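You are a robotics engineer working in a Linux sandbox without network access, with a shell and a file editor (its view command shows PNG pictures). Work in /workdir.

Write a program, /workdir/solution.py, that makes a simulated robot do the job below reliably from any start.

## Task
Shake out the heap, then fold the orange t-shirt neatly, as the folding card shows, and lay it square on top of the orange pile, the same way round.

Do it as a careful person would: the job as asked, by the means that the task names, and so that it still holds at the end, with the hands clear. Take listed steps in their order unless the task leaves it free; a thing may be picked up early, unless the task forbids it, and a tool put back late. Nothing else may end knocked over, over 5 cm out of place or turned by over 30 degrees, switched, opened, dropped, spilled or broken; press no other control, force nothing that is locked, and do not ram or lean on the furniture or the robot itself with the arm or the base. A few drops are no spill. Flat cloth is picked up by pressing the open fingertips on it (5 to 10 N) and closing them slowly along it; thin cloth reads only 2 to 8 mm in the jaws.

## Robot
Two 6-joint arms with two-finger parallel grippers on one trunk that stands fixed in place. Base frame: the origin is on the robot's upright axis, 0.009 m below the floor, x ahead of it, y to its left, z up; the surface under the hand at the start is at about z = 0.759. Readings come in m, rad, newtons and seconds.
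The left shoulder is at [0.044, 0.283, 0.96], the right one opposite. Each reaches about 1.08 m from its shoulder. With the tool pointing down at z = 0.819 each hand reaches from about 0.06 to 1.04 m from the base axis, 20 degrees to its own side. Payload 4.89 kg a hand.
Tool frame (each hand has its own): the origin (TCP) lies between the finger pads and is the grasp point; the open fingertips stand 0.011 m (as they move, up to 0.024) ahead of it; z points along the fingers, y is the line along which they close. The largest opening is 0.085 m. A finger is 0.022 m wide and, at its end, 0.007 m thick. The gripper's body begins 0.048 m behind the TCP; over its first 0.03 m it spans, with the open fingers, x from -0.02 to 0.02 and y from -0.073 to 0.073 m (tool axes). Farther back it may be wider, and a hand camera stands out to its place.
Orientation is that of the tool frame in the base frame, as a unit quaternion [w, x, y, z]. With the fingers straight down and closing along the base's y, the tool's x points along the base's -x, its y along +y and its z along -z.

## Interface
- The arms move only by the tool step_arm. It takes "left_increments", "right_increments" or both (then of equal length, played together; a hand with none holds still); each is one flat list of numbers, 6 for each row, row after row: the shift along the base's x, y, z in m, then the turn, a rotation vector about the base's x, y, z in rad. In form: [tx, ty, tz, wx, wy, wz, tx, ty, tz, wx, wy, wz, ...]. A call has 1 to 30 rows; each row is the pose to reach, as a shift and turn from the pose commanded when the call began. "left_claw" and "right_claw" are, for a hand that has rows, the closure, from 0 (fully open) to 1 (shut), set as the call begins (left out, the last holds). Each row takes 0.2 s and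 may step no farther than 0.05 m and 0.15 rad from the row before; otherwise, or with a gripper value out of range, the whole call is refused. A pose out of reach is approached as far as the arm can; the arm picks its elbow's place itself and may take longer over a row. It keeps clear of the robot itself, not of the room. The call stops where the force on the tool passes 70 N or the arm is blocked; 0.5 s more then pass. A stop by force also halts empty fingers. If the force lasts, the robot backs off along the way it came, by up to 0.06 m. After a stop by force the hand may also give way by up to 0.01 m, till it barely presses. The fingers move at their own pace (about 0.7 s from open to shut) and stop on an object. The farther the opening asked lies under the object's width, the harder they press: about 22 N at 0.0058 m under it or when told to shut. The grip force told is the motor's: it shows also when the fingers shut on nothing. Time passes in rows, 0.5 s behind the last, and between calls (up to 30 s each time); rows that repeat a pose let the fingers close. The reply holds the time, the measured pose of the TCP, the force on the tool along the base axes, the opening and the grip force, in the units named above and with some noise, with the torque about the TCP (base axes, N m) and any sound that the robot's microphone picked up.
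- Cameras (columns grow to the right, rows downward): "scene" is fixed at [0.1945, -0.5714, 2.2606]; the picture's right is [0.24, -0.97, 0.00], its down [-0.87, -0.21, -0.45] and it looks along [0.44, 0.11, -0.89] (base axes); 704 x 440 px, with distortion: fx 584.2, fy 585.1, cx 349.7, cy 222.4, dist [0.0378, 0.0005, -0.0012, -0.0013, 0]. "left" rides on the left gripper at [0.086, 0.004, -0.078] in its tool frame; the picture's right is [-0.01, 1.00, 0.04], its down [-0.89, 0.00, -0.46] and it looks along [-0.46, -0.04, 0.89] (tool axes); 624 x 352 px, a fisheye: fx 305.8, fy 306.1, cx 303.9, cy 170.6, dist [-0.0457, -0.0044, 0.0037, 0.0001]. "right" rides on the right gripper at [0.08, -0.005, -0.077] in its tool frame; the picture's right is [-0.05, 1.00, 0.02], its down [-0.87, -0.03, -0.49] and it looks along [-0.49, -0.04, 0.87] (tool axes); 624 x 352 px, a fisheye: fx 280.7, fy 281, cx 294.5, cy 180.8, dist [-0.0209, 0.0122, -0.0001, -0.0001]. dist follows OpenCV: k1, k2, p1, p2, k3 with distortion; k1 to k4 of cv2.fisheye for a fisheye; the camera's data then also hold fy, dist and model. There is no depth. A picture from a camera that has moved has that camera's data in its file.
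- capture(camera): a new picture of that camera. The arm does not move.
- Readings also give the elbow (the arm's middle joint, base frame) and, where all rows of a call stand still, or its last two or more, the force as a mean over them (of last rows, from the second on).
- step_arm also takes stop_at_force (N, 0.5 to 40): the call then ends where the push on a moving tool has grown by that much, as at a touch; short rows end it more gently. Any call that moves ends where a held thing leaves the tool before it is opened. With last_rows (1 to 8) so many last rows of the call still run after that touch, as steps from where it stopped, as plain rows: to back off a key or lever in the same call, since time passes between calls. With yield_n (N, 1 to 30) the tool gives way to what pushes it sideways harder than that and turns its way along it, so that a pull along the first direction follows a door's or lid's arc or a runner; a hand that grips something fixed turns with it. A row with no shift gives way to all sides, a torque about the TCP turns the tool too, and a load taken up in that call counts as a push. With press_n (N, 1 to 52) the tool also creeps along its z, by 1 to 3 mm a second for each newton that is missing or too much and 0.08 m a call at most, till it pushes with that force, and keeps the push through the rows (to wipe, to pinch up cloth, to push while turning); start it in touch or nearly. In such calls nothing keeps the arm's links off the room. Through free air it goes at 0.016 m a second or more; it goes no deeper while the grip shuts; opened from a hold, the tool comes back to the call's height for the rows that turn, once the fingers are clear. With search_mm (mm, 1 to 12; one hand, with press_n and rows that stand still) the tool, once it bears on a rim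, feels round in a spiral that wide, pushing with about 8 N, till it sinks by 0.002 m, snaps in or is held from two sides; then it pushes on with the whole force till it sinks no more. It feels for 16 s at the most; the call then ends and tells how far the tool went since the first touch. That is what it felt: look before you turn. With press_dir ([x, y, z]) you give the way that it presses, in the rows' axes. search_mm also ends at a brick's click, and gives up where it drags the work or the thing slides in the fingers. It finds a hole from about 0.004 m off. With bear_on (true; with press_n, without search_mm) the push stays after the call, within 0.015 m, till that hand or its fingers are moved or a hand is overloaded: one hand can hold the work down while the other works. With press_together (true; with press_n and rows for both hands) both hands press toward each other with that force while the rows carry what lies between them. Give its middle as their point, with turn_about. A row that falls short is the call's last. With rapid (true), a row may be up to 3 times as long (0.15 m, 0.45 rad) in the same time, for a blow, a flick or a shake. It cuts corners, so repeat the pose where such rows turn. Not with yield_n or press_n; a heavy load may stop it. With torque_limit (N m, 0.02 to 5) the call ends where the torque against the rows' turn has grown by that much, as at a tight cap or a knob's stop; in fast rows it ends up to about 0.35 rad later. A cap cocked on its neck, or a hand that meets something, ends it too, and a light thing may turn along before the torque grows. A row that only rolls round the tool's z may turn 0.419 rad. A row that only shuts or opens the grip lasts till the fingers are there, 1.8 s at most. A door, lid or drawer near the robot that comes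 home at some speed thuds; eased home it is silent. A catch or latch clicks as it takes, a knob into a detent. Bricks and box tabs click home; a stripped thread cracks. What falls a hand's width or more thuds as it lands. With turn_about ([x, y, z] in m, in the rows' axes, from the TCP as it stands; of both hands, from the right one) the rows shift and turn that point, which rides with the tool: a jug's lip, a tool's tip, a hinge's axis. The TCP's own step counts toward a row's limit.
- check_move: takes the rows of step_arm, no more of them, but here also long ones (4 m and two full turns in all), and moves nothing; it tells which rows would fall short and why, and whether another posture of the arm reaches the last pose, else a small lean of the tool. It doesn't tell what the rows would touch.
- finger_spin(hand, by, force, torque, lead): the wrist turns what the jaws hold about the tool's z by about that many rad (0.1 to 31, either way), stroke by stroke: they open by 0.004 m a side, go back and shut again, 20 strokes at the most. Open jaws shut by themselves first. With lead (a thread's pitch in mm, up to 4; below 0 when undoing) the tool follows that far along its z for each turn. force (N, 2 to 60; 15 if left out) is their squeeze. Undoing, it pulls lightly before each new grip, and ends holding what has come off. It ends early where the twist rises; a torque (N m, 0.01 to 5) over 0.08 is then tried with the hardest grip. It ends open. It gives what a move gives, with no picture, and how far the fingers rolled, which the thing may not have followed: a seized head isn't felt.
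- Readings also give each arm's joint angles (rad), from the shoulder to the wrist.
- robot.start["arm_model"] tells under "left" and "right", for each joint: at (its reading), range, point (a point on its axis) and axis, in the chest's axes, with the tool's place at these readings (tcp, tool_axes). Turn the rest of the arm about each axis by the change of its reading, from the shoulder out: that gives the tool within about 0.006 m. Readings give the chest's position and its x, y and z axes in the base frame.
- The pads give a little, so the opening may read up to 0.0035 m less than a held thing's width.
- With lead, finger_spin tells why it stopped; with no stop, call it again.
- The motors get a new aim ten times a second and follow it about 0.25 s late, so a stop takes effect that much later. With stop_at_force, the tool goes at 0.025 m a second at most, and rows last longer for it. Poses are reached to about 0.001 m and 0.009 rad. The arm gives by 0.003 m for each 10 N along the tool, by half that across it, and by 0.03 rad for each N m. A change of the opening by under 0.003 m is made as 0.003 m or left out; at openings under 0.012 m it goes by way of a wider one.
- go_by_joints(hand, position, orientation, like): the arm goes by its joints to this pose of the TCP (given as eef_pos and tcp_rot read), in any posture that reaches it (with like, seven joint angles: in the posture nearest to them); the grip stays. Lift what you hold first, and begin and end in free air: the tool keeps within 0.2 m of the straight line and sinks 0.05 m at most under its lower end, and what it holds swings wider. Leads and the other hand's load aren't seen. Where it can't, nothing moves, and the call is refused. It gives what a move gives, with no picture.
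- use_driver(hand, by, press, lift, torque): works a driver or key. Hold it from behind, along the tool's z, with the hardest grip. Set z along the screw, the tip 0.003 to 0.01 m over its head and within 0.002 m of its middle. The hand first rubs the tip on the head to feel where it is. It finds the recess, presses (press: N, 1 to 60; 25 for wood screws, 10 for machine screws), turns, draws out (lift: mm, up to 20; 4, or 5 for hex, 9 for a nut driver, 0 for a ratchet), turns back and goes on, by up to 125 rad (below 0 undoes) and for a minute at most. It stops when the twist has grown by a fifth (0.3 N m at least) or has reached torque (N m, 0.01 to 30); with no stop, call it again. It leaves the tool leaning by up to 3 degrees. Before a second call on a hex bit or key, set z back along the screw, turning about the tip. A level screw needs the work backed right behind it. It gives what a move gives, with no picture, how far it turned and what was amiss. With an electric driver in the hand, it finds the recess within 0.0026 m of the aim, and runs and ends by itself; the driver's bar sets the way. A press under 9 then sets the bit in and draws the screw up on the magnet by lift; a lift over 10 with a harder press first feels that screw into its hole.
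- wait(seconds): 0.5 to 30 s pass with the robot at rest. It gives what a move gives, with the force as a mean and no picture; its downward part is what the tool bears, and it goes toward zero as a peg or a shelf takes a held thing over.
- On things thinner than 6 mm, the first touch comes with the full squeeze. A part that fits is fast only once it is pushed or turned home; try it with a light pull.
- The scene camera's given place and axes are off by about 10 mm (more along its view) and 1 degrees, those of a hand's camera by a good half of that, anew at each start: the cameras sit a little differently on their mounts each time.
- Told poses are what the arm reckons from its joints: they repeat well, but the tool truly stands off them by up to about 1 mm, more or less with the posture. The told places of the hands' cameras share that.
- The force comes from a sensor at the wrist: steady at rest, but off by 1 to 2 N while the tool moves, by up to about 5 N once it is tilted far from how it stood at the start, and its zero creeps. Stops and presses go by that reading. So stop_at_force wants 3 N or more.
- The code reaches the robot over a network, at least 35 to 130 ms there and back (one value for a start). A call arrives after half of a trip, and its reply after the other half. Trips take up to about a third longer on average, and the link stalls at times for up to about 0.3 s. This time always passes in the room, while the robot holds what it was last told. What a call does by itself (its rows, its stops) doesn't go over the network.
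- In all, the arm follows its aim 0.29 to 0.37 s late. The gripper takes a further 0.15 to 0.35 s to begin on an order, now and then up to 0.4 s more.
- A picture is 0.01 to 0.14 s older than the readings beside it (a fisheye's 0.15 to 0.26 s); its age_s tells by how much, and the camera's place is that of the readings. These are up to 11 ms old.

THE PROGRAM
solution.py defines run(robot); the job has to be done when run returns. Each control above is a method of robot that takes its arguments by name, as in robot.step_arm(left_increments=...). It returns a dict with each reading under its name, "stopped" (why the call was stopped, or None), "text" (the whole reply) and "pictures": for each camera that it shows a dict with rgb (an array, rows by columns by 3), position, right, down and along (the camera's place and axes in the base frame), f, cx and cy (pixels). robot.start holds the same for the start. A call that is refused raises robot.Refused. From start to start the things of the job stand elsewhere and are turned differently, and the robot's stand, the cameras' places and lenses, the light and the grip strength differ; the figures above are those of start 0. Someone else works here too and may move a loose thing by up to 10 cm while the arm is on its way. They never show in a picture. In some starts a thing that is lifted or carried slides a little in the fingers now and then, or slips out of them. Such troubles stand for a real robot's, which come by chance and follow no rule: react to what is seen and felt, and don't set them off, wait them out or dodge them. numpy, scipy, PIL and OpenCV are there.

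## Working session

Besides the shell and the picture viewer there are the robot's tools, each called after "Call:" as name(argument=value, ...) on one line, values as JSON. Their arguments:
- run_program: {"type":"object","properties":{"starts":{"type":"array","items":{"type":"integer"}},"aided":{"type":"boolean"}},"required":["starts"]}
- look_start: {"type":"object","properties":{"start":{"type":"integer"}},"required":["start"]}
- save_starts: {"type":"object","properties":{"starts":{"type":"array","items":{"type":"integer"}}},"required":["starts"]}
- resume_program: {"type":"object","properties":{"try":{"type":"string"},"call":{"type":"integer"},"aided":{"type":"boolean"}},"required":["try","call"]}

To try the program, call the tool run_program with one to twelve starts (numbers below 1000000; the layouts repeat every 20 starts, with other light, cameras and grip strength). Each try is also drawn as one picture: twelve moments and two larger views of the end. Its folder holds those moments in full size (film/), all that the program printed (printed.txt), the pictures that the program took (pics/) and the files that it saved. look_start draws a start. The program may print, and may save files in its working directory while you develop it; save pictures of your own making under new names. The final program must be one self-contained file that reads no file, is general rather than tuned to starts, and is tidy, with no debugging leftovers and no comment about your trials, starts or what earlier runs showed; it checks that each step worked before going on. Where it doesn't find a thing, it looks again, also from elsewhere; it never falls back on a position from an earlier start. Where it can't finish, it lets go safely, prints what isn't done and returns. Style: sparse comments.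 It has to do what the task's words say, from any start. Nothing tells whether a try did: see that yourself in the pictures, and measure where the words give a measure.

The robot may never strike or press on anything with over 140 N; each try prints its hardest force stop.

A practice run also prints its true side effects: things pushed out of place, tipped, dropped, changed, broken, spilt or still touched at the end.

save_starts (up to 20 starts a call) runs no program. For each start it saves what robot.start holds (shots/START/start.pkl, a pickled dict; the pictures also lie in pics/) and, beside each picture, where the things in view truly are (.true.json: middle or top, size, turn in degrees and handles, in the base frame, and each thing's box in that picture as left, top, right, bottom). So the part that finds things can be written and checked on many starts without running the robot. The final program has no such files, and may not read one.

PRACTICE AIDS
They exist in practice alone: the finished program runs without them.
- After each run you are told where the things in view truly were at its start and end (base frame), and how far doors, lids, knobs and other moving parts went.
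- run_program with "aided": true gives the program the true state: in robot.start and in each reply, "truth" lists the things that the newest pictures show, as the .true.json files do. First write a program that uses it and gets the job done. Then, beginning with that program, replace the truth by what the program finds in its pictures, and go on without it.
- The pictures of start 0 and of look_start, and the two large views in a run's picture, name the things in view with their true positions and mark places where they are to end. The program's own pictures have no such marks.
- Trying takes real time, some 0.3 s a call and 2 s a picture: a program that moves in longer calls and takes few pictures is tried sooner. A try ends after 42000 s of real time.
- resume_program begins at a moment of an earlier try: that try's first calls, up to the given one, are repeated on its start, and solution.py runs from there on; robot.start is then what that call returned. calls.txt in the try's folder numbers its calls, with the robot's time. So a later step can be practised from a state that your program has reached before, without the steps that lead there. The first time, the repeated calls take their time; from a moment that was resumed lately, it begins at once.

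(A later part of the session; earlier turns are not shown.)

```bash
cd /workdir && sed -n 520,1000p solution.py
```

```text
        xy = np.array([on_level(corrected(pic, v[:6]), uv, v[6])[:, :2] for pic, uv in seen])
        return np.r_[(xy - xy.mean(0)).ravel() / 0.0006, v[:3] / 0.004, v[3:6] / 0.008, (v[6] - middle[2]) / 0.003]

    fit = optimize.least_squares(misfit, np.r_[np.zeros(6), middle[2]], loss="soft_l1", x_scale=0.01)
    return fit.x[:6], fit.x[6]


# Half the outline of a flat t-shirt: (up from the hem, out from the middle).
CUT = {"hem": (0, 0.16), "armpit": (0.26, 0.16), "cuff": (0.243, 0.192), "sleeve": (0.325, 0.24),
       "shoulder": (0.39, 0.14), "collar": (0.42, 0.052)}
PRINT = 0.0008
RIM = 0.01
OUTLINE = np.array([(u, -v) for u, v in CUT.values()] + [(0.407, 0)] + list(CUT.values())[::-1])


def resample(polygon, step):
    closed = np.vstack([polygon, polygon[:1]])
    if np.sum(closed[:-1, 0] * closed[1:, 1] - closed[:-1, 1] * closed[1:, 0]) < 0:
        closed = closed[::-1]
    s = np.r_[0, np.cumsum(np.linalg.norm(np.diff(closed, axis=0), axis=1))]
    t = np.linspace(0, s[-1], max(8, int(s[-1] / step)), endpoint=False)
    return np.c_[np.interp(t, s, closed[:, 0]), np.interp(t, s, closed[:, 1])]


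def normals(points, reach=1):
    d = np.roll(points, -reach, 0) - np.roll(points, reach, 0)
    return np.c_[d[:, 1], -d[:, 0]] / (np.linalg.norm(d, axis=1, keepdims=True) + 1e-12)


def left_of(v):
    return np.array([-v[1], v[0]])


def rigid(a, b, w):
    """The turn and shift that bring the points a nearest to b."""
    ma, mb = w @ a / w.sum(), w @ b / w.sum()
    c = ((a - ma) * w[:, None]).T @ (b - mb)
    R = turn2(np.arctan2(c[0, 1] - c[1, 0], c[0, 0] + c[1, 1]))
    return R, mb - R @ ma


class Cloth:
    """The shirt as it is seen from above."""

    def __init__(self, plan, mask, pale, cut_off):
        self.plan, self.mask, self.pale, self.cut_off = plan, mask, pale, plan.xy[cut_off]
        self.print = pale.sum() * plan.res**2
        self.area, self.middle = mask.sum() * plan.res**2, plan.xy[mask].mean(0)
        self.edge = resample(ndimage.gaussian_filter1d(plan.outline(mask), 1.5, axis=0, mode="wrap"), 0.005)
        self.normal = normals(self.edge)
        self.depth = cv2.distanceTransform(mask.astype(np.uint8), cv2.DIST_L2, 5) * plan.res
        self.core = plan.xy[self.depth >= min(RIM, self.depth.max())]

    def mark(self):
        return self.plan.xy[self.pale].mean(0) if self.print else self.middle

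    def corners(self):
        """Outward corners of the outline as (index, how far the outline turns there), sharpest first."""
        e = self.edge
        a, b = e - np.roll(e, 8, 0), np.roll(e, -8, 0) - e
        turn = np.arctan2(a[:, 0] * b[:, 1] - a[:, 1] * b[:, 0], (a * b).sum(1))
        peaks = np.flatnonzero((turn == ndimage.maximum_filter1d(turn, 13, mode="wrap")) & (turn > 0.5))
        return sorted(((i, turn[i]) for i in peaks), key=lambda c: -c[1])

    def run(self, i, j):
        n = len(self.edge)
        return self.edge[(i + np.arange((j - i) % n + 1)) % n]

    def hem(self, width):
        """The corners of a straight edge as long as the hem with square, straight sides, if there is one."""
        found = [(4, None)]
        corners = [i for i, turn in self.corners() if turn > 0.8]
        for i in corners:
            for j in corners:
                a, b = self.edge[i], self.edge[j]
                length = np.linalg.norm(b - a)
                if not 0.87 * width < length < 1.08 * width:
                    continue
                along = unit(b - a)
                inward = left_of(along)
                bulge = np.abs((self.run(i, j) - a) @ inward).max()
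                misfit = ((length / width - 0.98) / 0.06) ** 2 + (bulge / 0.02) ** 2
                skews = []
                for side in (self.run(i - 30, i - 5)[::-1], self.run(j + 5, j + 30)):
                    d = unit(side[-1] - side[0])
                    skews.append(np.arctan2(d @ along, d @ inward))
                    misfit += 0.5 * (np.abs((side - side[0]) @ left_of(d)).max() / 0.012) ** 2
                misfit += (np.mean(skews) / 0.25) ** 2 + ((skews[0] - skews[1]) / 0.3) ** 2
                found.append((misfit, (a, b)))
        return min(found, key=lambda f: f[0])[1]

    def spot(self, target, closing, reach):
        """The place nearest to the target at which both pads, reach to either side, rest on cloth."""
        xy = self.plan.xy[self.depth > 0.006]
        pads = [a * reach * closing + b * 0.011 * left_of(closing) for a in (-1, 1) for b in (-1, 0, 1)]
        off = sum(self.plan.sample(self.mask, xy + pad) < 0.5 for pad in pads)
        return xy[np.argmin(np.linalg.norm(xy - target, axis=1) + 0.006 * off)]

    def edge_spot(self, target, inward):
        """Where a gathering pinch ends that begins with its outer pad just off the edge."""
        return self.spot(target, inward, PINCH / 2 - 0.005) + inward * PINCH / 2

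    def ends(self):
        e = self.edge
        return e[list(np.unravel_index(np.linalg.norm(e[:, None] - e, axis=-1).argmax(), (len(e), len(e))))]

    def tips(self):
        """The corners of the largest quadrangle in the outline."""
        hull = cv2.convexHull(self.edge.astype(np.float32))[:, 0].astype(float)
        d = hull[:, None] - hull
        area = d[:, :, None, 0] * d[:, None, :, 1] - d[:, :, None, 1] * d[:, None, :, 0]
        i, j = np.unravel_index((area.max(2) - area.min(2)).argmax(), area.shape[:2])
        return hull[[i, area[i, j].argmax(), j, area[i, j].argmin()]]


class Fit:
    """The t-shirt's outline, laid on the seen one and bent to follow it."""

    def __init__(self, cloth):
        self.model = model = resample(OUTLINE, 0.008)
        self.seen = np.c_[cloth.edge, 0.02 * cloth.normal]
        self.tree = cKDTree(self.seen)
        tries = []
        for a in np.arange(0, 2 * np.pi, np.pi / 8):
            R = turn2(a)
            shift = cloth.middle - R @ model.mean(0)
            for reach in (0.05, 0.04, 0.03, 0.03, 0.02, 0.02, 0.015, 0.015, 0.015):
                goal, w, miss = self.match(model @ R.T + shift, reach)
                R, shift = rigid(model, goal, w)
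            tries.append((miss, R, shift))
        self.miss, self.axes, self.shift = min(tries, key=lambda t: t[0])
        straight = self.line = model @ self.axes.T + self.shift
        K = self.kernel(model)
        for reach in (0.04, 0.04, 0.03, 0.03, 0.02, 0.02, 0.015, 0.015, 0.01, 0.01, 0.01, 0.01):
            goal, w, self.rest = self.match(self.line, reach)
            self.pull = np.linalg.solve(K + np.diag((0.5 * reach) ** 2 / (w + 1e-6)), goal - straight)
            self.line = straight + K @ self.pull
        u, v = ((cloth.edge - (self.at(0.4, 0.085) + self.at(0.4, -0.085)) / 2) @ self.axes).T
        collar = [np.argmax(u + 0.1 * side * v - (np.abs(side * v - 0.048) > 0.042)) for side in (1, -1)]
        self.neck_aside = np.clip(v[collar].mean(), -0.02, 0.02)

    def kernel(self, q):
        d2 = ((q[:, None] - self.model) ** 2).sum(-1)
        return 0.015**2 * np.exp(-d2 / (2 * 0.2**2)) + 0.007**2 * np.exp(-d2 / (2 * 0.07**2))

    def match(self, line, reach):
        own = np.c_[line, 0.02 * normals(line)]
        d, j = self.tree.query(own)
        e, i = cKDTree(own).query(self.seen)
        w, back = 1 / (1 + (d / reach) ** 2) ** 2, 0.6 / (1 + (e / reach) ** 2) ** 2
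        total = self.seen[j, :2] * w[:, None]
        np.add.at(total, i, self.seen[:, :2] * back[:, None])
        np.add.at(w, i, back)
        return total / w[:, None], w, (np.minimum(d, 0.04).mean() + np.minimum(e, 0.04).mean()) / 2

    def at(self, u, v):
        q = np.array([[u, v]], float)
        return (q @ self.axes.T + self.shift + self.kernel(q) @ self.pull)[0]

    def point(self, name, side):
        return self.at(CUT[name][0], side * CUT[name][1])

    def span(self, name):
        return np.linalg.norm(self.point(name, 1) - self.point(name, -1))

    def length(self):
        return np.linalg.norm(self.at(CUT["collar"][0], 0) - self.at(0, 0))

    def whole(self):
        return self.miss < 0.017 and self.rest < 0.007 and self.length() > 0.36

    def follow(self, cloth, part):
        """Move along with the given part of the outline."""
        tree = cKDTree(np.c_[cloth.edge, 0.02 * cloth.normal])
        for reach in np.geomspace(0.12, 0.005, 40):
            d, j = tree.query(np.c_[self.line, 0.02 * normals(self.line)][part])
            R, shift = rigid(self.line[part], cloth.edge[j], 1 / (1 + (d / reach) ** 2) ** 2)
            self.line, self.pull = self.line @ R.T + shift, self.pull @ R.T
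            self.axes, self.shift = R @ self.axes, R @ self.shift + shift
        return np.median(d)


class Rect:
    """The place of a folded garment: u runs from the middle of its foot toward the collar, v to the left."""

    def __init__(self, middle, angle, length, width):
        self.middle, self.angle, self.axes = middle, angle, turn2(angle)
        self.length, self.width, self.size = length, width, np.array([length, width])
        self.corners = middle + np.array([[-1, -1], [1, -1], [1, 1], [-1, 1]]) * self.size / 2 @ self.axes.T
        self.edge = resample(self.corners, 0.01)

    def at(self, u, v):
        return self.middle + self.axes @ [u - self.length / 2, v]

    def placed(self, middle, angle):
        return Rect(middle, angle, self.length, self.width)

    def on_arc(self, goal, t):
        """The place at the share t of an evenly curved way to the goal."""
        turn = wrap(goal.angle - self.angle)
        chord = t * np.sinc(t * turn / (2 * np.pi)) / np.sinc(turn / (2 * np.pi))
        way = chord * turn2((t - 1) * turn / 2) @ (goal.middle - self.middle)
        return self.placed(self.middle + way, self.angle + t * turn)

    def near(self, other, distance):
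        return np.linalg.norm(self.middle - other.middle) + 0.1 * abs(wrap(self.angle - other.angle)) < distance

    def beyond(self, points):
        return (np.abs((points - self.middle) @ self.axes) - self.size / 2).max(-1)


class Box(Rect):
    """The rectangle that fits a cloth, with its collar end roughly in the given direction."""

    def __init__(self, cloth, angle, face=None):
        n = normals(cloth.edge, 3)
        angle += np.angle(np.exp(4j * (heading(n.T) - angle)).mean()) / 4
        q, n = cloth.edge @ turn2(angle), n @ turn2(angle)
        side = lambda k, s: np.median(q[s * n[:, k] >= min(0.9, (s * n[:, k]).max()), k])
        lo, hi = (np.array([side(0, s), side(1, s)]) for s in (-1, 1))
        super().__init__(turn2(angle) @ (lo + hi) / 2, angle, *(hi - lo))
        self.cloth, self.face, self.excess = cloth, face, self.beyond(cloth.core).max() + RIM
        self.fill = cloth.area / (self.length * self.width)


def warmth_maps(plan, pics, z, table):
    """The warmth that each picture shows on the table's top; infinite where it shows nothing."""
    top = table.inside(plan.xy) > 0.003
    maps = np.full((len(pics), *plan.shape), np.inf)
    for w, pic in zip(maps, pics):
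        rgb, inside = plan.draw(pic, z)
        bare = top & (inside > 3) & (warmth(rgb) < 0.2)
        if bare.sum() > 200:
            w[inside > 3] = warmth(cv2.GaussianBlur(balanced(rgb, bare), (0, 0), 0.0013 / plan.res))[inside > 3]
    return np.where(top, maps, 0)


def find_cloth(plan, pics, z, table, where=True):
    """The largest patch that is orange cloth in every picture that shows it."""
    maps = np.where(where, warmth_maps(plan, pics, z, table), 0)
    seen = np.isfinite(maps.min(0))
    level = max(0.27, 0.7 * np.percentile(np.where(seen, maps.min(0), 0), 99))
    w = np.min([np.maximum(m, level * ndimage.binary_fill_holes(np.isfinite(m) & (m >= level))) for m in maps], 0)
    w[~seen] = 0
    strong = morph(w >= level, cv2.MORPH_OPEN, 0.004 / plan.res)
    if strong.sum() * plan.res**2 < 0.006:
        return None
    weak = morph(w > 0.15, cv2.MORPH_OPEN, 0.004 / plan.res)
    labels = ndimage.label(weak & morph(strong, cv2.MORPH_DILATE, 0.03 / plan.res))[0]
    rough = labels == np.argmax(np.bincount(labels[strong]))
    tone = np.median(w[rough])
    orange = morph(rough, cv2.MORPH_DILATE, 0.004 / plan.res) & (w > 0.42 * tone)
    closed = ndimage.binary_fill_holes(morph(orange, cv2.MORPH_CLOSE, 0.012 / plan.res))
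    mask = ndimage.binary_fill_holes(orange | morph(closed, cv2.MORPH_ERODE, 0.004 / plan.res))
    if mask.sum() * plan.res**2 < 0.008:
        return None
    pale = morph(mask, cv2.MORPH_ERODE, 0.012 / plan.res) & (maps.min(0) < 0.55 * tone)
    return Cloth(plan, mask, pale, mask & morph(~seen, cv2.MORPH_DILATE, 2))


LEAN = 0.6
BITE = 0.018


class Reach:
    """Shares paths between the hands so that the arms get along them with the least strain."""

    def __init__(self, hands, table):
        self.hands, self.table = hands, table

    def grip(self, xy, height, inward, lean=0.0):
        """A state with the jaws closing along inward, and the fingers leaning that way."""
        return state(xy, self.table.z + height, heading(inward) - np.pi / 2, lean * np.asarray(inward))

    def strain(self, h, s):
        arm = self.hands.arm[h]
        real = arm.within_reach(s)
        q = arm.posture(real)
        short, forced = np.linalg.norm((real - s)[:3]), np.linalg.norm((real - s)[4:])
        height = s[2] - self.table.z
        if height < 0.002:
            cost = 6 * abs((real - s)[4:] @ left_of(toward(s[3]))) + 2 * forced
        elif height < 0.07:
            cost = 0.6 * forced**2
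        else:
            cost = max(0, np.linalg.norm(real[4:]) - 0.7)
        lowest = min(min(a[2], b[2]) - r for a, b, r in q["links"][:-2])
        limits = self.table.z + 0.01 - lowest, 0.01 - q["spare"], -0.01 - q["room"], 0.3 * (abs(q["roll"]) - 2.9)
        return cost + 30 * (short + sum(max(0, v) for v in limits))

    def alone(self, h, way, camera=(-1.0, 0.0)):
        """The path with its yaw turned by the half turns that suit this hand: (strain, path)."""
        options = []
        for k in range(-3, 4):
            turned = np.array(way) + [0, 0, 0, k * np.pi, 0, 0]
            if abs(turned[:, 3].mean() - heading(turned[:, :2].mean(0) - self.hands.arm[h].base[:2])) < np.pi:
                facing = np.array([np.cos(turned[0, 3]), np.sin(turned[0, 3])]) @ camera
                strain = sum(self.strain(h, s) for s in turned)
                options.append((strain + 0.1 * (facing + np.linalg.norm(camera)), turned))
        return min(options, key=lambda o: o[0])

    def together(self, left, right):
        """Legs for both hands, leaning apart as far as the arms need: (strain, legs)."""
        H = self.hands
        across = unit(left[0][:2] - right[0][:2])
        near = 30 if np.linalg.norm(left[0][:2] - right[0][:2]) < 0.2 else 1
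        own = {h: self.alone(h, way, near * SIDE[h] * across) for h, way in zip(HANDS, (left, right))}
        total, legs = own["left"][0] + own["right"][0], []
        for a, b in zip(own["left"][1], own["right"][1]):
            tilt, best = np.r_[0, 0, 0, 0, unit(a[:2] - b[:2])], None
            for apart in (0, 0.08, 0.16, 0.24, 0.32):
                leg = {"left": a - apart * tilt, "right": b + apart * tilt}
                lack = max(0, 0.025 - H.gap(leg))
                if best is None or 0.5 * apart + 30 * lack < best[0]:
                    best = 0.5 * apart + 30 * lack, leg
                if lack == 0:
                    break
            total += best[0]
            legs.append(best[1])
        return total, legs

    def share(self, one, other):
        return min(self.together(one, other), self.together(other, one), key=lambda o: o[0])

    def wrench(self, legs):
        """Strain on an edge held in both hands: how far the fingers tilt along it, and how near the arms come."""
        H = self.hands
        tilts = [H.arm[h].within_reach(s)[4:] @ toward(s[3]) for leg in legs for h, s in leg.items()]
        return 4 * max(0, np.abs(tilts).max() - 0.2) + 60 * max(0, 0.02 - H.least_gap(legs[1:], legs[0], 4))

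    def pick_up(self, packet, floor, side, clear):
        """The path that takes one end of a packet's fold and raises it until the packet hangs."""
        up, hang = packet.axes[:, 0], packet.length - BITE
        first = packet.at(BITE - 0.003, side * (packet.width / 2 - 0.028))
        return [self.grip(first, floor, up, 0.2), self.grip(first + 0.6 * hang * up, floor + 0.75 * hang, up),
                self.grip(first + 0.85 * hang * up, clear + hang + 0.07, up)]

    def lay_down(self, packet, floor, side, clear):
        """The path that lays a hanging packet, collar first, and draws the hand out."""
        hang, v = packet.length - BITE, side * (packet.width / 2 - 0.028)
        way = ((hang + 0.035, clear + hang + 0.07, 0), (hang + 0.02, floor + hang, 0),
               (0.055, floor + 0.06, LEAN / 2), (0, floor + 0.012, LEAN))
        return [self.grip(packet.at(BITE + u, v), height, packet.axes[:, 0], lean) for u, height, lean in way]

    def turn_over(self, packet, floor, goal, top):
        """Legs that lift a packet by its fold and lay it at the goal, the other face up: (strain, legs)."""
        turn, clear, ways = wrap(goal.angle + np.pi - packet.angle), max(floor, top), []
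        for side in (1, -1):
            up = self.pick_up(packet, floor, side, clear)
            ways.append(up + [np.r_[s[:3], up[0][3] + turn, s[4:]] for s in self.lay_down(goal, top, -side, clear)])
        strain, legs = self.share(*ways)
        return strain + self.wrench(legs), legs

    def flip(self, point, inward, line, floor, lean):
        """The path that takes an edge over the line (a point and a direction) to its mirror image."""
        across = left_of(line[1])
        distance = (line[0] - point) @ across
        turn = wrap(heading(2 * (inward @ across) * across - inward) - heading(inward))
        way = []
        for t in np.linspace(0, 1, 5):
            height = 0.75 * abs(distance) * (1 - abs(2 * t - 1) ** 1.5) + floor * t
            s = self.grip(point + 2 * t * distance * across, height, inward)
            way.append(s + np.r_[0, 0, 0, t * turn, -lean * t**2 * turn2(t * turn) @ inward])
        return way


class Bed:
    """A place to lay the shirt: u from its hem, v across; with way -1 the hands change sides."""

    def __init__(self, reach, origin, angle, way):
        self.reach, self.origin, self.axes, self.way = reach, origin, turn2(angle), way
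        T, hem = reach.table, np.array([self.at(0, v) for v in (-0.16, 0.16)])
        to_wall = (T.depth - T.own(hem)[:, 0].max()) / (self.axes[:, 0] @ T.axes[:, 0])
        self.room = to_wall if way > 0 else (0.13 - hem[:, 0].min()) / self.axes[0, 0]

    def at(self, u, v):
        return self.origin + self.axes @ [u, v]

    def held(self, u, height, half, lean=0.0):
        return [self.reach.grip(self.at(u, SIDE[h] * self.way * half), height, self.axes[:, 0], lean) for h in HANDS]

    def strain(self, limit):
        """Strain of laying the shirt here and of folding it, counted until it passes the limit."""
        R, (up, across) = self.reach, self.axes.T
        lay = [self.held(0.47, 0.42, 0.14), self.held(0.2, 0.17, 0.14), self.held(0.02, 0.015, 0.14, LEAN)]
        if self.way > 0:
            lay += [self.held(0.02, 0.08, 0.22), self.held(0.28, 0, 0.14)]
        total = R.together(*zip(*lay))[0]
        folds = [[((0.02, s * 0.135), -s * across, (self.at(0, s * 0.085), up)),
                  ((0.32, s * 0.21), -s * across, (self.at(0, s * 0.085), up))] for s in (1, -1)]
        folds.append([((0.025, s * 0.05), up, (self.at(0.2, 0), across)) for s in (1, -1)])
        for grips in folds:
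            if total < limit:
                total += R.share(*(R.flip(self.at(*p), inward, line, 0.015, LEAN)[::2] for p, inward, line in grips))[0]
        return total


def choose_bed(reach, way, pile):
    T, beds, least = reach.table, [], np.inf
    for turn in np.radians([0, -10, 10, -20, 20, -30, 30]):
        for depth in (0.38, 0.34, 0.42, 0.3, 0.46, 0.26):
            for side in (-0.32, -0.28, -0.36, -0.24):
                a = T.angle + turn + (np.pi if way < 0 else 0)
                bed = Bed(reach, T.base((depth, side)) - turn2(a) @ [0.21, 0], a, way)
                outline = resample(OUTLINE, 0.03) @ bed.axes.T + bed.origin
                to_wall = T.depth - T.own(outline)[:, 0].max()
                margin = min(T.inside(outline).min(), pile.beyond(outline).min() - 0.05, to_wall - 0.1)
                bed.cost = 0.2 * abs(turn) + 800 * max(0, 0.05 - margin) ** 2 + 60 * max(0, 0.66 - bed.room) ** 2
                if bed.cost < least:
                    bed.cost += bed.strain(least - bed.cost)
                    least = min(least, bed.cost)
                    beds.append(bed)
    return min(beds, key=lambda b: b.cost)


def push_point(skew, turn, distance):
    """How far left of its side's middle a pile is pushed to go at this skew and turn on the way."""
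    return -0.075**2 * turn / distance - 0.095 * np.tan(skew)


def choose_station(reach, pile, top):
    """Where both hands can lay a packet on the pile: as near to its place as they allow."""
    T, places = reach.table, [(0, pile)]
    sides, skews = (np.pi / 2, np.pi, -np.pi / 2), (0, -0.2, 0.2, -0.4, 0.4)
    for side, skew, turn, d in product(sides, skews, np.arange(-4, 3) * 0.3, np.arange(0.06, 0.5, 0.06)):
        way, aside = toward(pile.angle + turn / 2 + side + skew), push_point(skew, turn, d)
        if way @ T.axes[:, 1] > 0.5 and abs(aside) < 0.045:
            cost = 0.5 + 1.5 * d + 0.4 * abs(turn) + 150 * aside**2
            places.append((cost, pile.placed(pile.middle + d * way, pile.angle + turn)))
    best = np.inf, pile
    for cost, place in sorted(places, key=lambda p: p[0]):
        if cost >= best[0]:
            break
        swept = np.vstack([place.corners, place.on_arc(pile, 0.5).corners])
        if place is pile or min(T.inside(swept).min(), T.depth - 0.18 - T.own(swept)[:, 0].max()) > 0.02:
            strain, legs = reach.together(*(reach.lay_down(place, top, side, top) for side in (1, -1)))
            leans = [reach.hands.arm[h].within_reach(s)[4:] @ pile.axes[:, 0] for h, s in legs[-1].items()]
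            upright = sum(max(0, 0.45 - lean) for lean in leans)
            best = min(best, (cost + strain + reach.wrench(legs) + 3 * upright, place), key=lambda b: b[0])
    return best[1]


def choose_berth(reach, packet, pile, station, top):
    """Where and how the packet should lie, out of the pile's way, to be turned over onto it."""
    T, places = reach.table, []
    lane = np.vstack([pile.edge + t * (station.middle - pile.middle) for t in np.linspace(0, 1, 9)])
    for depth in np.arange(0.17, T.depth - 0.25, 0.06):
        for side in np.arange(-0.16, -0.6, -0.06):
            middle = T.base((depth, side))
            in_lane = max(0, 0.19 - np.linalg.norm(lane - middle, axis=1).min())
            cost = np.linalg.norm(middle - packet.middle) + 100 * in_lane
            for angle in np.radians(np.arange(60, 241, 20)):
                turns = 0.4 * abs(wrap(angle - packet.angle)) + 0.2 * abs(wrap(station.angle + np.pi - angle))
                places.append((cost + turns, middle, angle))
    strain, legs = reach.together(*(reach.lay_down(station, top, side, top) for side in (1, -1)))
    least, best = strain + reach.wrench(legs), (np.inf, packet)
    for cost, middle, angle in sorted(places, key=lambda p: p[0]):
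        if cost < best[0]:
            place = packet.placed(middle, angle)
            if cost + reach.together(*(reach.pick_up(place, 0, side, top)[::2] for side in (-1, 1)))[0] < best[0]:
                best = min(best, (cost + reach.turn_over(place, 0, station, top)[0] - least, place), key=lambda b: b[0])
    return best[1]


def jaw_line(s, way):
    """The line along which the jaws close, pointing roughly the given way."""
    line = left_of(toward(s[3]))
    return line * np.sign(way @ line)


class Bench:
    """Looking at cloth on the table and handling it."""

    def __init__(self, robot):
        self.hands = Hands(robot)
        self.park = dict(self.hands.at)
        self.table = self.reach = self.around = self.pile = self.home = self.top = None

    def travel(self, goal, opening=None):
        """Go to the goal by the order of moves that keeps the arms well apart."""
        H = self.hands
```

```bash
cd /workdir && sed -n 1000,1300p solution.py
```

```text
        H = self.hands
        goal = {**H.at, **goal}
        for _ in range(3):
            routes = [[goal]] + [[{h: goal[h]}, goal] for h in HANDS]
            routes += [[{h: self.park[h]}, {**goal, h: self.park[h]}, goal] for h in HANDS]
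            apart = 0.12 * unit(goal["left"][:2] - goal["right"][:2])
            routes += [r + [{h: moved(goal[h], SIDE[h] * apart) for h in HANDS}, goal] for r in ([], [self.park])]
            enough = min(0.04, H.gap(H.at), H.gap(goal)) - 0.005
            route = next((r for r in routes if H.least_gap(r) >= enough), None) or max(routes, key=H.least_gap)
            if H.least_gap(route) < min(-0.005, H.gap(H.at) - 0.005):
                break
            if H.move(*route, opening=opening):
                return
            H.move({h: moved(s, 0.06 * unit(self.park[h][:2] - s[:2]), 0.03) for h, s in H.at.items()})
        raise Trouble("the way is blocked")

    def carry(self, *legs, **opts):
        H = self.hands
        if not H.move(*legs, **opts) or min(H.width(h) for h in HANDS if h in legs[-1]) < EMPTY:
            raise Trouble("the t-shirt slipped or the way was blocked")

    def look_from(self, s):
        self.travel({"left": self.park["left"], "right": s}, OPENING)
        return self.hands.look("right")

    def survey(self):
        """Find the table, the heap and the pile, and feel the table's height."""
        H, pics = self.hands, []
        for ys in ((0.27, -0.35), (0.1, -0.6), (0.45, -0.15)):
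            for x, lean in ((0.36, -0.1), (0.54, 0.1)):
                self.travel({h: state((x, y), 1.275, 0, (lean, 0)) for h, y in zip(HANDS, ys)})
                pics += [H.look(h) for h in HANDS]
            T = Table(pics, TABLE)
            plan = Plan((0.15, -1.1), (1.15, 0.6), 0.004)
            colour, seen = mosaic(plan, pics, T.z + 0.03, T)
            blobs = orange_blobs(plan, colour, seen & (T.inside(plan.xy) > 0.01))
            if len(blobs) > 1 and max(b["print"] for b in blobs) > 0.001:
                break
        else:
            raise Trouble("the orange heap and the orange pile are not both in sight")
        pile = max(blobs, key=lambda b: b["print"])
        self.around = max((b for b in blobs if b is not pile), key=lambda b: b["tone"])["middle"]
        self.park = {"left": state((0.42, max(T.base((0.2, 0))[1] + 0.16, 0.25)), 1.0, -0.8),
                     "right": state((0.45, min(-0.4, T.base((0.2, -0.7))[1])), 1.1, 0.5)}
        spots = T.base(list(product((0.28, 0.2, 0.4), (-0.45, -0.35, -0.55))))
        spot = max(spots, key=lambda p: min(0.24, *(np.linalg.norm(b["middle"] - p) for b in blobs)))
        self.table = T = Table(pics, self.feel(spot))
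        self.reach = Reach(H, T)
        self.study_pile(Rect(pile["middle"], 0, 0.2, 0.2))

    def study_pile(self, guess):
        """True up the right camera on the pile's print, then measure the pile and which way round it lies."""
        H, T = self.hands, self.table
        views = ((0.55, 0, 0.2), (0.32, 0, 0), (0.35, -1.5, 0), (0.55, -1.5, 0),
                 (0.55, 0, -0.1), (0.55, 1.5, 0), (0.35, 1.5, 0))
        for _ in range(3):
            cloth = self.measure(guess, 0.015, 0.037).face
            middle = np.r_[cloth.middle, T.z + 0.037]
            near = [self.look_from(H.facing("right", middle + [0, aside, 0], far, yaw)) for far, yaw, aside in views]
            found = calibrate(near, middle)
            if found and cloth.print > 0.001:
                break
        else:
            raise Trouble("the print on the pile cannot be made out")
        H.fix["right"], self.top = found[0], found[1] - T.z
        self.pile = self.home = self.measure(Box(cloth, heading(cloth.middle - cloth.mark())), 0.015, self.top)

    def feel(self, spot):
        H, opening = self.hands, 0.02
        self.travel({"left": self.park["left"], "right": state(spot, TABLE + 0.2, 0.5)}, opening)
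        H.move({"right": state(spot, TABLE + 0.04, 0.5)})
        untouched = H.move({"right": state(spot, TABLE - 0.04, 0.5)}, stop_at_force=4)
        z = H.pose("right")[0][2] - tip_ahead(opening)
        H.move(H.shifted(["right"], (0, 0, 0.2)), opening=OPENING)
        if untouched:
            raise Trouble("the table cannot be felt")
        return z

    def view(self):
        """The t-shirt's outline; where it is not at its last place, the whole table is searched."""
        H, T = self.hands, self.table
        for around in [self.around, *T.base([(0.3, -0.25), (0.5, -0.4), (0.3, -0.7)])]:
            pics, cloth = [], None
            out = unit(around - H.arm["right"].base[:2])
            targets = [around - 0.12 * out, around + 0.12 * out]
            plan = Plan(around - 0.42, around + 0.42, 0.002)
            free = (self.pile.beyond(plan.xy) > 0.03) & ((plan.xy - self.home.middle) @ T.axes[:, 1] > -0.1)
            while targets and len(pics) < 5:
                s = H.facing("right", np.r_[targets.pop(0), T.z], 0.5, heading(out))
                pics.append(self.look_from(H.arm["right"].drawn_back(s, -0.1)))
                if not targets:
                    cloth = find_cloth(plan, pics, T.z + 0.003, T, free)
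                    if cloth and len(cloth.cut_off) > 5:
                        targets.append(cloth.cut_off[len(cloth.cut_off) // 2])
            if cloth:
                self.around = cloth.middle
                return cloth
        raise Trouble("the t-shirt is not in sight")

    def viewpoints(self, rect):
        """Camera states over the middle and the ends of each diagonal along which the arm can look down."""
        H, arm, options = self.hands, self.hands.arm["right"], []
        out = heading(rect.middle - arm.base[:2])
        for a, b in zip(rect.corners, np.roll(rect.corners, 2, 0)):
            turn = wrap(heading(a - b) + np.pi / 2 - out)
            way = [H.camera_at("right", np.r_[p, self.table.z + 0.42], out + turn) for p in (a, rect.middle, b)]
            costs = [np.linalg.norm(arm.within_reach(s) - s) + self.reach.strain("right", s)
                     + 30 * max(0, 0.03 - H.gap({**self.park, "right": s})) for s in way]
            options.append((sum(costs) + 0.05 * abs(turn), way))
        best, other = sorted((min(options[k::2], key=lambda o: o[0]) for k in (0, 1)), key=lambda o: o[0])
        return best[1] + (other[1][::2] if other[0] < 0.3 else [])

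    def measure(self, guess, low, top, other=None):
        """The box of folded cloth, seen from over its corners, where its thickness does not show."""
        T = self.table
        for _ in range(3):
            plan = Plan(guess.middle - 0.27, guess.middle + 0.27, 0.0015)
            free = True if other is None else other.beyond(plan.xy) > 0.02
            pics = [self.look_from(s) for s in self.viewpoints(guess)]
            cloth, face = find_cloth(plan, pics, T.z + low, T, free), find_cloth(plan, pics[1:2], T.z + top, T, free)
            if not (cloth and face):
                raise Trouble("the folded cloth is not where it was")
            last, guess = guess, Box(cloth, guess.angle, face)
            if np.abs(guess.corners - last.corners).max() < 0.04 and len(cloth.cut_off) < 10:
                break
        return guess

    def hover(self, goal, opening, cloth, margin=0.013):
        """Go over the cloth, and see that it still lies where it did."""
        H, T = self.hands, self.table
        aside = {h: unit(self.park[h][:2] - s[:2]) for h, s in goal.items()}
        places = [{**self.park, **{h: moved(s, d * aside[h], z) for h, s in goal.items()}}
                  for z, d in product((0.13, 0.08), (0, 0.03, 0.06))]
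        self.travel(max(places, key=lambda p: min(0.02, H.gap(p))), opening)
        plan = Plan(cloth.middle - 0.45, cloth.middle + 0.45, 0.004)
        pics = [H.look(h) for h in goal]
        w = warmth_maps(plan, pics, T.z + 0.003, T).min(0)
        near = np.min([np.linalg.norm(plan.xy - pic["position"][:2], axis=-1) for pic in pics], 0) < 0.3
        was = near & (cloth.plan.sample(cloth.depth, plan.xy) > margin) & (T.inside(plan.xy) > 0.01)
        bare = morph(w < 0.1, cv2.MORPH_OPEN, 0.03 / plan.res) & was
        if bare.sum() * plan.res**2 > 0.0008:
            raise Missed("the cloth has been moved")

    def pinch(self, grips, cloth, opening, gather=False, thick=0.002):
        """Press the open fingertips on the cloth and close them. To gather, they start half an
        opening farther out and slide in, so that closing does not drag the rest of the cloth."""
        H = self.hands
        inward = {h: jaw_line(s, cloth.middle - s[:2]) for h, s in grips.items()}
        slide = {h: gather * inward[h] * opening / 2 for h in grips}
        start = {h: moved(s, -slide[h]) for h, s in grips.items()}
        over = lambda height: {h: moved(s, z=height + dip(H.arm[h].within_reach(s), opening)) for h, s in start.items()}
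        self.hover(over(0.02), opening, cloth)
        for force in (6, 8, 10):
            H.move(over(thick + 0.025), dict(over(thick), step=0.013), opening=opening)
            H.move(*[over(thick)] * 3, {h: moved(s, slide[h]) for h, s in over(thick).items()}, press_n=force)
            H.move(*H.stay(start), press_n=force, opening=0)
            start = {h: moved(s, 0.006 * unit(cloth.middle - s[:2])) for h, s in start.items() if H.width(h) < 0.0011}
            if not start:
                return
            opening += 0.008
            H.move(H.shifted(start, (0, 0, 0.02)), opening=opening)
        self.let_go()
        raise Missed("the fingers got no hold of the cloth")

    def put(self, legs, step):
        """Carry the cloth along the legs, let go, and stroke the held edge out flat."""
        H = self.hands
        opening = 0.016 + max(0.006, *(H.width(h) for h in legs[-1]))
        last = {h: moved(s, z=dip(H.arm[h].within_reach(s), opening)) for h, s in legs[-1].items()}
        self.carry(*(dict(leg, step=step) for leg in legs[:-1] + [last]))
        away = {h: jaw_line(s, s[:2] - legs[-2][h][:2]) for h, s in last.items()}
        out = lambda far, up, lean: {h: np.r_[moved(s, far * away[h], up)[:4], lean * s[4:]] for h, s in last.items()}
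        if not H.move(last, last, dict(out(0.04, 0, 0.75), step=0.015), out(0.045, 0.13, 0.6), opening=opening):
            self.let_go()

    def let_go(self):
        """Lower what the hands hold, open them and raise them clear."""
        H, z = self.hands, self.table.z if self.table else TABLE
        level = lambda h, to: moved(H.at[h], z=to - H.at[h][2])
        holding = [h for h in HANDS if EMPTY < H.width(h) < 0.016]
        if holding:
            H.move({h: level(h, min(H.at[h][2], z + 0.1)) for h in holding})
        apart = 0.03 * unit(H.at["left"][:2] - H.at["right"][:2])
        H.move(*H.stay(HANDS, 2), {h: moved(level(h, max(H.at[h][2], z + 0.2)), SIDE[h] * apart) for h in HANDS},
               opening={h: max(0.03, H.width(h)) for h in HANDS})

    def slide(self, box, goal, top):
        """Press the open fingertips into folded cloth, so that its layers stay together, and slide it."""
        H, turn = self.hands, wrap(goal.angle - box.angle)
        options = []
        for h, closing in product(HANDS, box.axes.T):
            a = self.reach.grip(box.middle, top - TIP + tip_ahead(OPENING), closing)
            strain, way = self.reach.alone(h, [a, state(goal.middle, a[2], a[3] + turn)], (0, 0))
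            tilt = max(np.linalg.norm(H.arm[h].within_reach(s) - s) for s in way)
            options.append((strain + 3 * tilt + 0.2 * abs(closing @ box.axes[:, 0]) + 0.05 * SIDE[h], h, way))
        _, h, (a, b) = min(options, key=lambda o: o[0])
        self.hover({h: a}, OPENING, box.cloth)
        H.move({h: moved(a, z=0.02)}, {h: moved(a, z=0.006 - 0.65 * top), "step": 0.012})
        H.move(*H.stay([h], 6), press_n=5)
        H.move({h: moved(b, z=H.at[h][2] - b[2]), "step": 0.035})
        H.move(H.shifted([h], (0, 0, 0.12)))

    def pat(self, box, places, height):
        """Pat folded cloth down to the height with the open fingertips."""
        H, R = self.hands, self.reach
        way = R.alone("right", [R.grip(box.at(*place), height, box.axes[:, 0]) for place in places], (0, 0))[1]
        way = [moved(s, z=dip(H.arm["right"].within_reach(s), OPENING)) for s in way]
        self.hover({"right": way[0]}, OPENING, box.cloth)
        H.move(*({"right": moved(s, z=z), "step": step} for s in way for z, step in
                 ((0.045, 0.045), (0.045, 0.045), (0, 0.023), (0, 0.023), (0.045, 0.045), (0.045, 0.045))))
        H.move(H.shifted(["right"], (0, 0, 0.08)))

    def push(self, box, goal):
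        """Push a pile along by its side with the open fingers."""
        H, turn, way = self.hands, wrap(goal.angle - box.angle), goal.middle - box.middle
        bearing = heading(way) - box.angle - turn / 2
        skew = wrap(4 * bearing) / 4
        inward = toward(bearing - skew)
        aside = np.clip(push_point(skew, turn, np.linalg.norm(way)), -0.02, 0.02)
        contact = aside * left_of(inward) - (np.abs(inward) @ self.home.size / 2 - 0.004) * inward
        path = []
        for t in np.linspace(0, 1, 7):
            place = box.on_arc(goal, t)
            s = self.reach.grip(place.middle + place.axes @ contact, 0.004, place.axes @ inward, 0.15)
            s[3] = place.angle + bearing - skew
            path.append(moved(s, z=dip(s, OPENING)))
        path = [moved(path[0], -0.05 * box.axes @ inward), *path, moved(path[-1], -0.04 * goal.axes @ inward)]
        path = self.reach.alone("right", path)[1]
        path = [moved(s, z=dip(H.arm["right"].within_reach(s), OPENING) - dip(s, OPENING)) for s in path]
        self.hover({"right": path[0]}, OPENING, box.cloth, 0.035)
        H.move({"right": path[0]}, *({"right": s, "step": 0.03} for s in path[1:]))
        H.move(H.shifted(["right"], (0, 0, 0.15)))


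class Job(Bench):
    def __init__(self, robot):
        super().__init__(robot)
        self.beds, self.packet = {}, None
        self.shaken = self.stacked = self.pile_touched = False

    def bed(self, way=1):
        if way not in self.beds:
            self.beds[way] = choose_bed(self.reach, way, self.pile)
        return self.beds[way]

    def held(self, bed, u, height, half, lean=0.0):
        """Both hands over the bed, with the yaws that are nearest to those they have."""
        legs = dict(zip(HANDS, bed.held(u, height, half, lean)))
        for h, s in legs.items():
            s[3] += np.pi * np.round((self.hands.at[h][3] - s[3]) / np.pi)
        return legs

    def shake(self, hands):
        H = self.hands
        low, high = H.shifted(hands, (0, 0, -0.1)), H.shifted(hands, (0, 0, 0))
        self.carry(*[low, high] * 3, high, rapid=True)
        self.shaken = True

    def plan_lift(self, cloth, a, b, edge):
        """Legs from a pinch at two places to the hands hanging over the bed: (strain, legs)."""
        R, bed = self.reach, self.bed()
        inward = left_of(unit(b - a))
        inward = inward * np.sign((cloth.middle - a) @ inward + 1e-9)
        spots = [cloth.edge_spot(p, inward) if edge else cloth.spot(p, inward, PINCH / 2) for p in (a, b)]
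        grips = [R.grip(spot, 0, inward) for spot in spots]
        options = []
        for left, right in (grips, grips[::-1]):
            turn = wrap(heading(bed.axes[:, 1]) - heading(left - right))
            ends = [np.r_[s[:3], left[3] + turn, 0, 0] for s in bed.held(0.25, 0.5, 0.14)]
            strain, legs = R.together([left, ends[0]], [right, ends[1]])
            options.append((strain + 0.1 * abs(turn), legs))
        return min(options, key=lambda o: o[0])

    def plan_turn(self, cloth):
        """The best lift by two neighbouring corners of the outline, as far apart as the hem's."""
        tips, options = cloth.tips(), []
        for a, b in zip(tips, np.roll(tips, 1, 0)):
            strain, legs = self.plan_lift(cloth, a, b, True)
            options.append((strain + 8 * abs(np.linalg.norm(a - b) - 0.31) - self.table.own(a + b)[0], strain, legs))
        return min(options, key=lambda o: o[0])[1:]

    def lift(self, legs, cloth, edge):
        """Pinch with both hands, lift, and spread them until the cloth is taut; gives half their distance."""
        H, bed = self.hands, self.bed()
        self.pinch(legs[0], cloth, PINCH, edge, 0.003 if edge else 0.006)
        across = legs[0]["left"][:2] - legs[0]["right"][:2]
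        slack = np.clip(np.linalg.norm(across) / 2 - 0.1, 0, 0.015)
        half = max(0.1, np.linalg.norm(across) / 2 - slack)
        self.carry({h: moved(legs[0][h], -SIDE[h] * slack * unit(across), 0.15) for h in HANDS},
                   {h: np.r_[s[:3], legs[1][h][3], 0, 0] for h, s in zip(HANDS, bed.held(0.25, 0.52, half))})
        self.around = bed.at(0.2, 0)
        H.move(self.held(bed, 0.25, 0.52, 0.26), stop_at_force=3)
        half = np.linalg.norm(H.at["left"][:2] - H.at["right"][:2]) / 2 - 0.006
        self.carry(self.held(bed, 0.25, 0.52, half))
        return half

    def shake_out(self, legs, cloth, edge):
        bed, half = self.bed(), self.lift(legs, cloth, edge)
        self.shake(HANDS)
        drop = 0.33 if half > 0.19 else 0.4
        way = (drop + 0.06, drop + 0.02, 0), (0.08, 0.06, 0), (0.02, 0.008, LEAN)
```

```bash
cd /workdir && sed -n 1300,1580p solution.py
```

```text
        way = (drop + 0.06, drop + 0.02, 0), (0.08, 0.06, 0), (0.02, 0.008, LEAN)
        self.put([self.held(bed, u, height, half, lean) for u, height, lean in way], 0.047)

    def lay_in_line(self, h):
        """Shake the cloth in one hand and lay it down in a line across the bed."""
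        bed = self.bed()
        at = lambda v, height: {h: state(bed.at(0.17, SIDE[h] * v), self.table.z + height, -SIDE[h] * 0.1)}
        self.carry({h: moved(self.hands.at[h], z=max(0, self.table.z + 0.4 - self.hands.at[h][2]))})
        self.travel({**self.park, **at(-0.1, 0.55)})
        self.around = bed.at(0.17, 0)
        self.shake([h])
        self.put([at(-0.22, 0.45), at(0.16, 0.06), at(0.2, 0.012)], 0.047)

    def take_one(self, cloth, places, floor):
        """Pinch with one hand at the outermost of the places that it reaches well; gives the hand."""
        R, options = self.reach, []
        for tip, h in product(places, HANDS):
            closing = left_of(toward(heading(tip - cloth.middle)))
            strain, way = R.alone(h, [R.grip(cloth.spot(tip, closing, PINCH / 2), floor, closing)])
            options.append((strain - 20 * np.linalg.norm(tip - cloth.middle), h, way[0]))
        _, h, grip = min(options, key=lambda o: o[0])
        self.pinch({h: grip}, cloth, PINCH, thick=0.008)
        return h

    def lay_by_hem(self, legs, cloth):
        """Hang the t-shirt by its hem and lay it down; where the print shows, the other way round.
        The shoulders are dragged as they land, so that the sleeves trail out flat."""
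        H, T = self.hands, self.table
        half = self.lift(legs, cloth, True)
        if not self.shaken:
            self.shake(HANDS)
        for way in (1, -1):
            bed = self.bed(way)
            at = lambda u, height, lean=0.0: self.held(bed, u, height, half, lean)
            far = np.clip(bed.room - 0.11, 0.45, 0.56)
            self.carry(at(far, 0.43), at(far, 0.385),
                       dict(at(0.25, 0.26, 0.15), step=0.04), dict(at(0.16, 0.17, 0.3), step=0.035))
            plan = Plan(bed.at(0.3, 0) - 0.32, bed.at(0.3, 0) + 0.32, 0.003)
            landed = ((plan.xy - bed.origin) @ bed.axes[:, 0] > 0.21) & (self.pile.beyond(plan.xy) > 0.06)
            lying = find_cloth(plan, [H.look(h) for h in HANDS], T.z + 0.003, T, landed)
            if way < 0 or not lying or lying.print < PRINT or self.bed(-1).cost > 2.5:
                break
            self.carry(at(0.3, 0.52))
        self.put([at(0.07, 0.06, 0.3), at(0.02, 0.006, LEAN)], 0.035)
        self.around = bed.at(0.21, 0)

    def ready(self, cloth, fit, slack):
        """Whether the t-shirt lies flat and face down on a bed, short of its full size by the slack at most."""
        bedded = any(np.linalg.norm(fit.at(0, 0) - bed.origin) < 0.08 and fit.axes[:, 0] @ bed.axes[:, 0] > 0.95
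                     for bed in self.beds.values())
        lack = max(0.48 - fit.span("sleeve"), 5 * (0.43 - fit.length()), 15 * (0.141 - cloth.area))
        return self.shaken and bedded and lack < slack and fit.whole() and cloth.print < PRINT

    def spread_out(self):
        """Work on the heap until the t-shirt is ready to be folded."""
        lifts, lays, slid, slack = 0, 0, False, 0.0
        for left in range(16, -1, -1):
            cloth = self.view()
            fit = Fit(cloth)
            if self.ready(cloth, fit, slack):
                return fit
            if not left:
                raise Trouble("the t-shirt does not lie flat")
            with suppress(Missed):
                hem = [fit.point("hem", side) for side in (1, -1)] if fit.whole() else cloth.hem(2 * CUT["hem"][1])
                face_up = lays and cloth.print > PRINT
                strain, legs = self.plan_lift(cloth, *hem, True) if hem and lays < 2 and not face_up else (np.inf, None)
                if strain < 2.5:
                    self.lay_by_hem(legs, cloth)
                    lays, slack = lays + 1, min(0.12, slack + 0.024)
                    continue
                strain, legs = self.plan_turn(cloth) if lifts or lays else self.plan_lift(cloth, *cloth.ends(), False)
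                if strain > 1.2 and cloth.area < 0.045 and not slid:
                    heap = Box(cloth, 0)
                    self.slide(heap, heap.placed(self.bed().at(0.32, 0), heap.angle), 0.03)
                    self.around, slid = self.bed().at(0.32, 0), True
                elif strain < 2.5 and not face_up and (lifts == 0 or (cloth.area > 0.05 and lifts < 3)):
                    self.shake_out(legs, cloth, lifts + lays > 0)
                    lifts, lays = lifts + 1, 0
                else:
                    self.lay_in_line(self.take_one(cloth, cloth.tips(), 0))
                    lifts, lays = 0, 0

    def fold(self, cloth, grips, line, floor, thick):
        R = self.reach
        strain, legs = R.share(*(R.flip(cloth.edge_spot(p, inward), inward, line, floor, LEAN) for p, inward in grips))
        if strain > 8:
            raise Trouble("the t-shirt lies out of reach")
        self.pinch(legs[0], cloth, PINCH, True, thick)
        self.put(legs[1:], 0.02)

    def fold_side(self, fit, side):
        cloth, half = self.view(), self.home.width / 2
        v = fit.model[:, 1]
        miss = fit.follow(cloth, v > (0.02 - half if side > 0 else -1))
        a, b = fit.at(0.02, side * (half - 0.013)), fit.at(0.4, fit.neck_aside + side * (half - 0.004))
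        along = unit(b - a)
        inward = -side * left_of(along)
        if miss > 0.01 or (side > 0 and ((cloth.edge - a) @ inward).max() > 2 * half + 0.035):
            raise Trouble("the first side is not folded in")
        grips = [(fit.point("hem", side), inward), (fit.point("sleeve", side), turn2(side * 0.5) @ inward)]
        self.fold(cloth, grips, (a, along), 0.013 if side > 0 else 0.01, 0.003)

    def see_strip(self, angle):
        strip = Box(self.view(), angle)
        sized = abs(strip.width + 0.01 - self.home.width) < 0.024 and strip.length > 1.92 * self.home.length
        if not sized or strip.excess > 0.025:
            raise Trouble("the sides are not folded in squarely")
        return strip

    def crease(self, angle):
        """Pat both side folds flat, so that they hold while the t-shirt is turned over."""
        strip = self.see_strip(angle)
        along, across = ((strip.cloth.edge - strip.at(0, 0)) @ strip.axes).T
        rim = lambda u, side: side * ((side * across[np.abs(along - u) < 0.02]).max() - 0.005)
        us = 0.056, 0.085, 0.12, 0.25, 0.295, 0.34
        self.pat(strip, [(u, rim(u, side)) for side in (1, -1) for u in us[::side]], 0.001)

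    def fold_hem(self, angle):
        strip = self.see_strip(angle)
        grips = [(strip.at(0, s * 0.05), strip.axes[:, 0]) for s in (1, -1)]
        line = strip.at(strip.length - self.home.length + 0.002, 0), strip.axes[:, 1]
        self.fold(strip.cloth, grips, line, 0.02, 0.005)
        return self.home.placed(strip.at(strip.length - self.home.length / 2, 0), strip.angle)

    def neat(self, box):
        return np.abs(box.size - self.home.size).max() < 0.024 and box.excess < 0.02 and box.fill > 0.963

    def see_packet(self):
        self.packet = self.measure(self.packet, 0.003, 0.02, self.pile)
        self.around = self.packet.middle
        if not self.neat(self.packet):
            raise Trouble("the t-shirt is not folded neatly")

    def see_pile(self):
        self.pile = self.measure(self.pile, 0.015, self.top, self.packet)

    def stack(self):
        """Bring the packet and the pile within reach of both hands, and turn the packet over onto the pile."""
        R = self.reach
        self.see_packet()
        self.see_pile()
        if not self.pile_touched:
            self.home, self.pile_touched = self.home.placed(self.pile.middle, self.pile.angle), True
        station = choose_station(R, self.home, self.top)
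        berth = choose_berth(R, self.packet, self.pile, station, self.top)
        if not self.packet.near(berth, 0.04):
            self.slide(self.packet, berth, 0.02)
            self.packet = berth
        if not self.pile.near(station, 0.03):
            self.slide(self.pile, station, self.top)
            self.pile = station
            self.beds.clear()
        self.see_packet()
        self.see_pile()
        goal = self.packet.placed(self.pile.at(0.003 + self.packet.length / 2, 0), self.pile.angle)
        strain, legs = R.turn_over(self.packet, 0, goal, self.top)
        if strain > 6:
            raise Missed("both hands cannot reach the packet and the pile")
        self.pinch(legs[0], self.packet.cloth, 0.04, thick=0.001)
        self.carry(*(dict(leg, step=0.04) for leg in legs[1:4]))
        self.put(legs[4:], 0.03)
        self.stacked = True
        with suppress(Missed):
            self.pat(self.pile, [(0.07, 0.055), (0.125, 0.055), (0.125, -0.055), (0.07, -0.055)], self.top + 0.008)

    def check_stack(self):
        """See that the t-shirt lies square on the pile, with its print showing as the pile's did."""
        pile = self.pile
        box = self.measure(pile, 0.015, self.top + 0.022)
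        reach = lambda cloth: (cloth.core @ np.c_[-pile.axes, pile.axes]).max(0)
        over = reach(box.cloth) - reach(pile.cloth)
        print_off = np.linalg.norm(box.face.mark() - pile.face.mark())
        flush = over.max() < 0.021 and (box.size - pile.size).max() < 0.027
        if not flush or box.face.print < 0.6 * pile.face.print or print_off > 0.035:
            raise Trouble("the t-shirt does not lie square on the pile")
        self.pile = box

    def push_home(self, other=None):
        """Push the pile back to its place in stages, never from the side of its neighbours."""
        for _ in range(6):
            way = self.home.middle - self.pile.middle
            if self.pile.near(self.home, 0.025) or unit(way) @ self.table.axes[:, 1] > 0.5:
                break
            goal = self.pile.on_arc(self.home, 1 if np.linalg.norm(way) < 0.27 else 0.55)
            try:
                self.push(self.pile, goal)
            except Missed:
                goal = self.pile
            self.pile = self.measure(goal, 0.015, self.top + 0.022 * self.stacked, other)
            self.beds.clear()

    def fold_up(self):
        fit = self.spread_out()
        for side in (-1, 1):
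            again(self.fold_side, fit, side)
        again(self.crease, heading(fit.axes[:, 0]))
        self.packet = again(self.fold_hem, heading(fit.axes[:, 0]))

    def set_aside(self, h):
        """Lift the t-shirt in one hand and lower it in a heap, well away from the pile."""
        T = self.table
        spots = T.base(list(product((0.3, 0.2, 0.4, 0.5), (-0.2, -0.35))))
        self.around = max(spots, key=lambda p: min(0.22, self.pile.beyond(p)))
        s = self.hands.at[h]
        self.carry({h: moved(s, z=T.z + 0.56 - s[2])})
        self.travel({**self.park, h: state(self.around, T.z + 0.56, s[3])})
        self.let_go()

    def recover(self):
        """Free the hands, and get the t-shirt off the pile and the pile home for a new beginning."""
        H, self.shaken, self.pile_touched = self.hands, False, True
        holding = [h for h in HANDS if EMPTY < H.width(h) < 0.016]
        away = not self.pile.near(self.home, 0.06)
        if len(holding) == 1:
            (self.set_aside if away else self.lay_in_line)(holding[0])
        else:
            self.let_go()
        if self.stacked:
            cloth = self.measure(self.pile, 0.015, self.top).cloth
            self.set_aside(again(self.take_one, cloth, [self.pile.at(0.6 * self.home.length, 0)], self.top + 0.01))
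            self.stacked = False
        if away:
            cloth = self.view()
            beyond = self.pile.beyond(cloth.edge)
            if beyond.min() < 0.04:
                self.set_aside(again(self.take_one, cloth, [cloth.edge[beyond.argmax()]], 0))
                cloth = self.view()
            self.packet = Box(cloth, 0)
            self.see_pile()
            self.push_home(self.packet)

    def work(self):
        self.survey()
        fault = None
        for _ in range(5):
            try:
                if fault:
                    self.recover()
                self.fold_up()
                again(self.stack)
                self.check_stack()
                fault = None
                break
            except Trouble as trouble:
                fault = trouble
        if not self.stacked:
            self.recover()
        self.push_home()
        if fault or not self.pile.near(self.home, 0.05) or (self.pile.size - self.home.size).max() > 0.035:
            raise fault or Trouble("the pile does not stand square in its place")


def again(step, *args):
    for _ in range(2):
        with suppress(Missed):
            return step(*args)
    return step(*args)


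def run(robot):
    job = Job(robot)
    try:
        job.work()
        print("Done: the t-shirt lies folded on the orange pile.")
    except Exception as trouble:
        print(f"Not done: {trouble}.")
        if not job.stacked:
            print("The t-shirt is not on the pile.")
        if job.pile and not job.pile.near(job.home, 0.05):
            print("The pile is not back in its place.")
        with suppress(robot.Refused):
            job.let_go()
    with suppress(Trouble, robot.Refused):
        job.travel(job.park)
```

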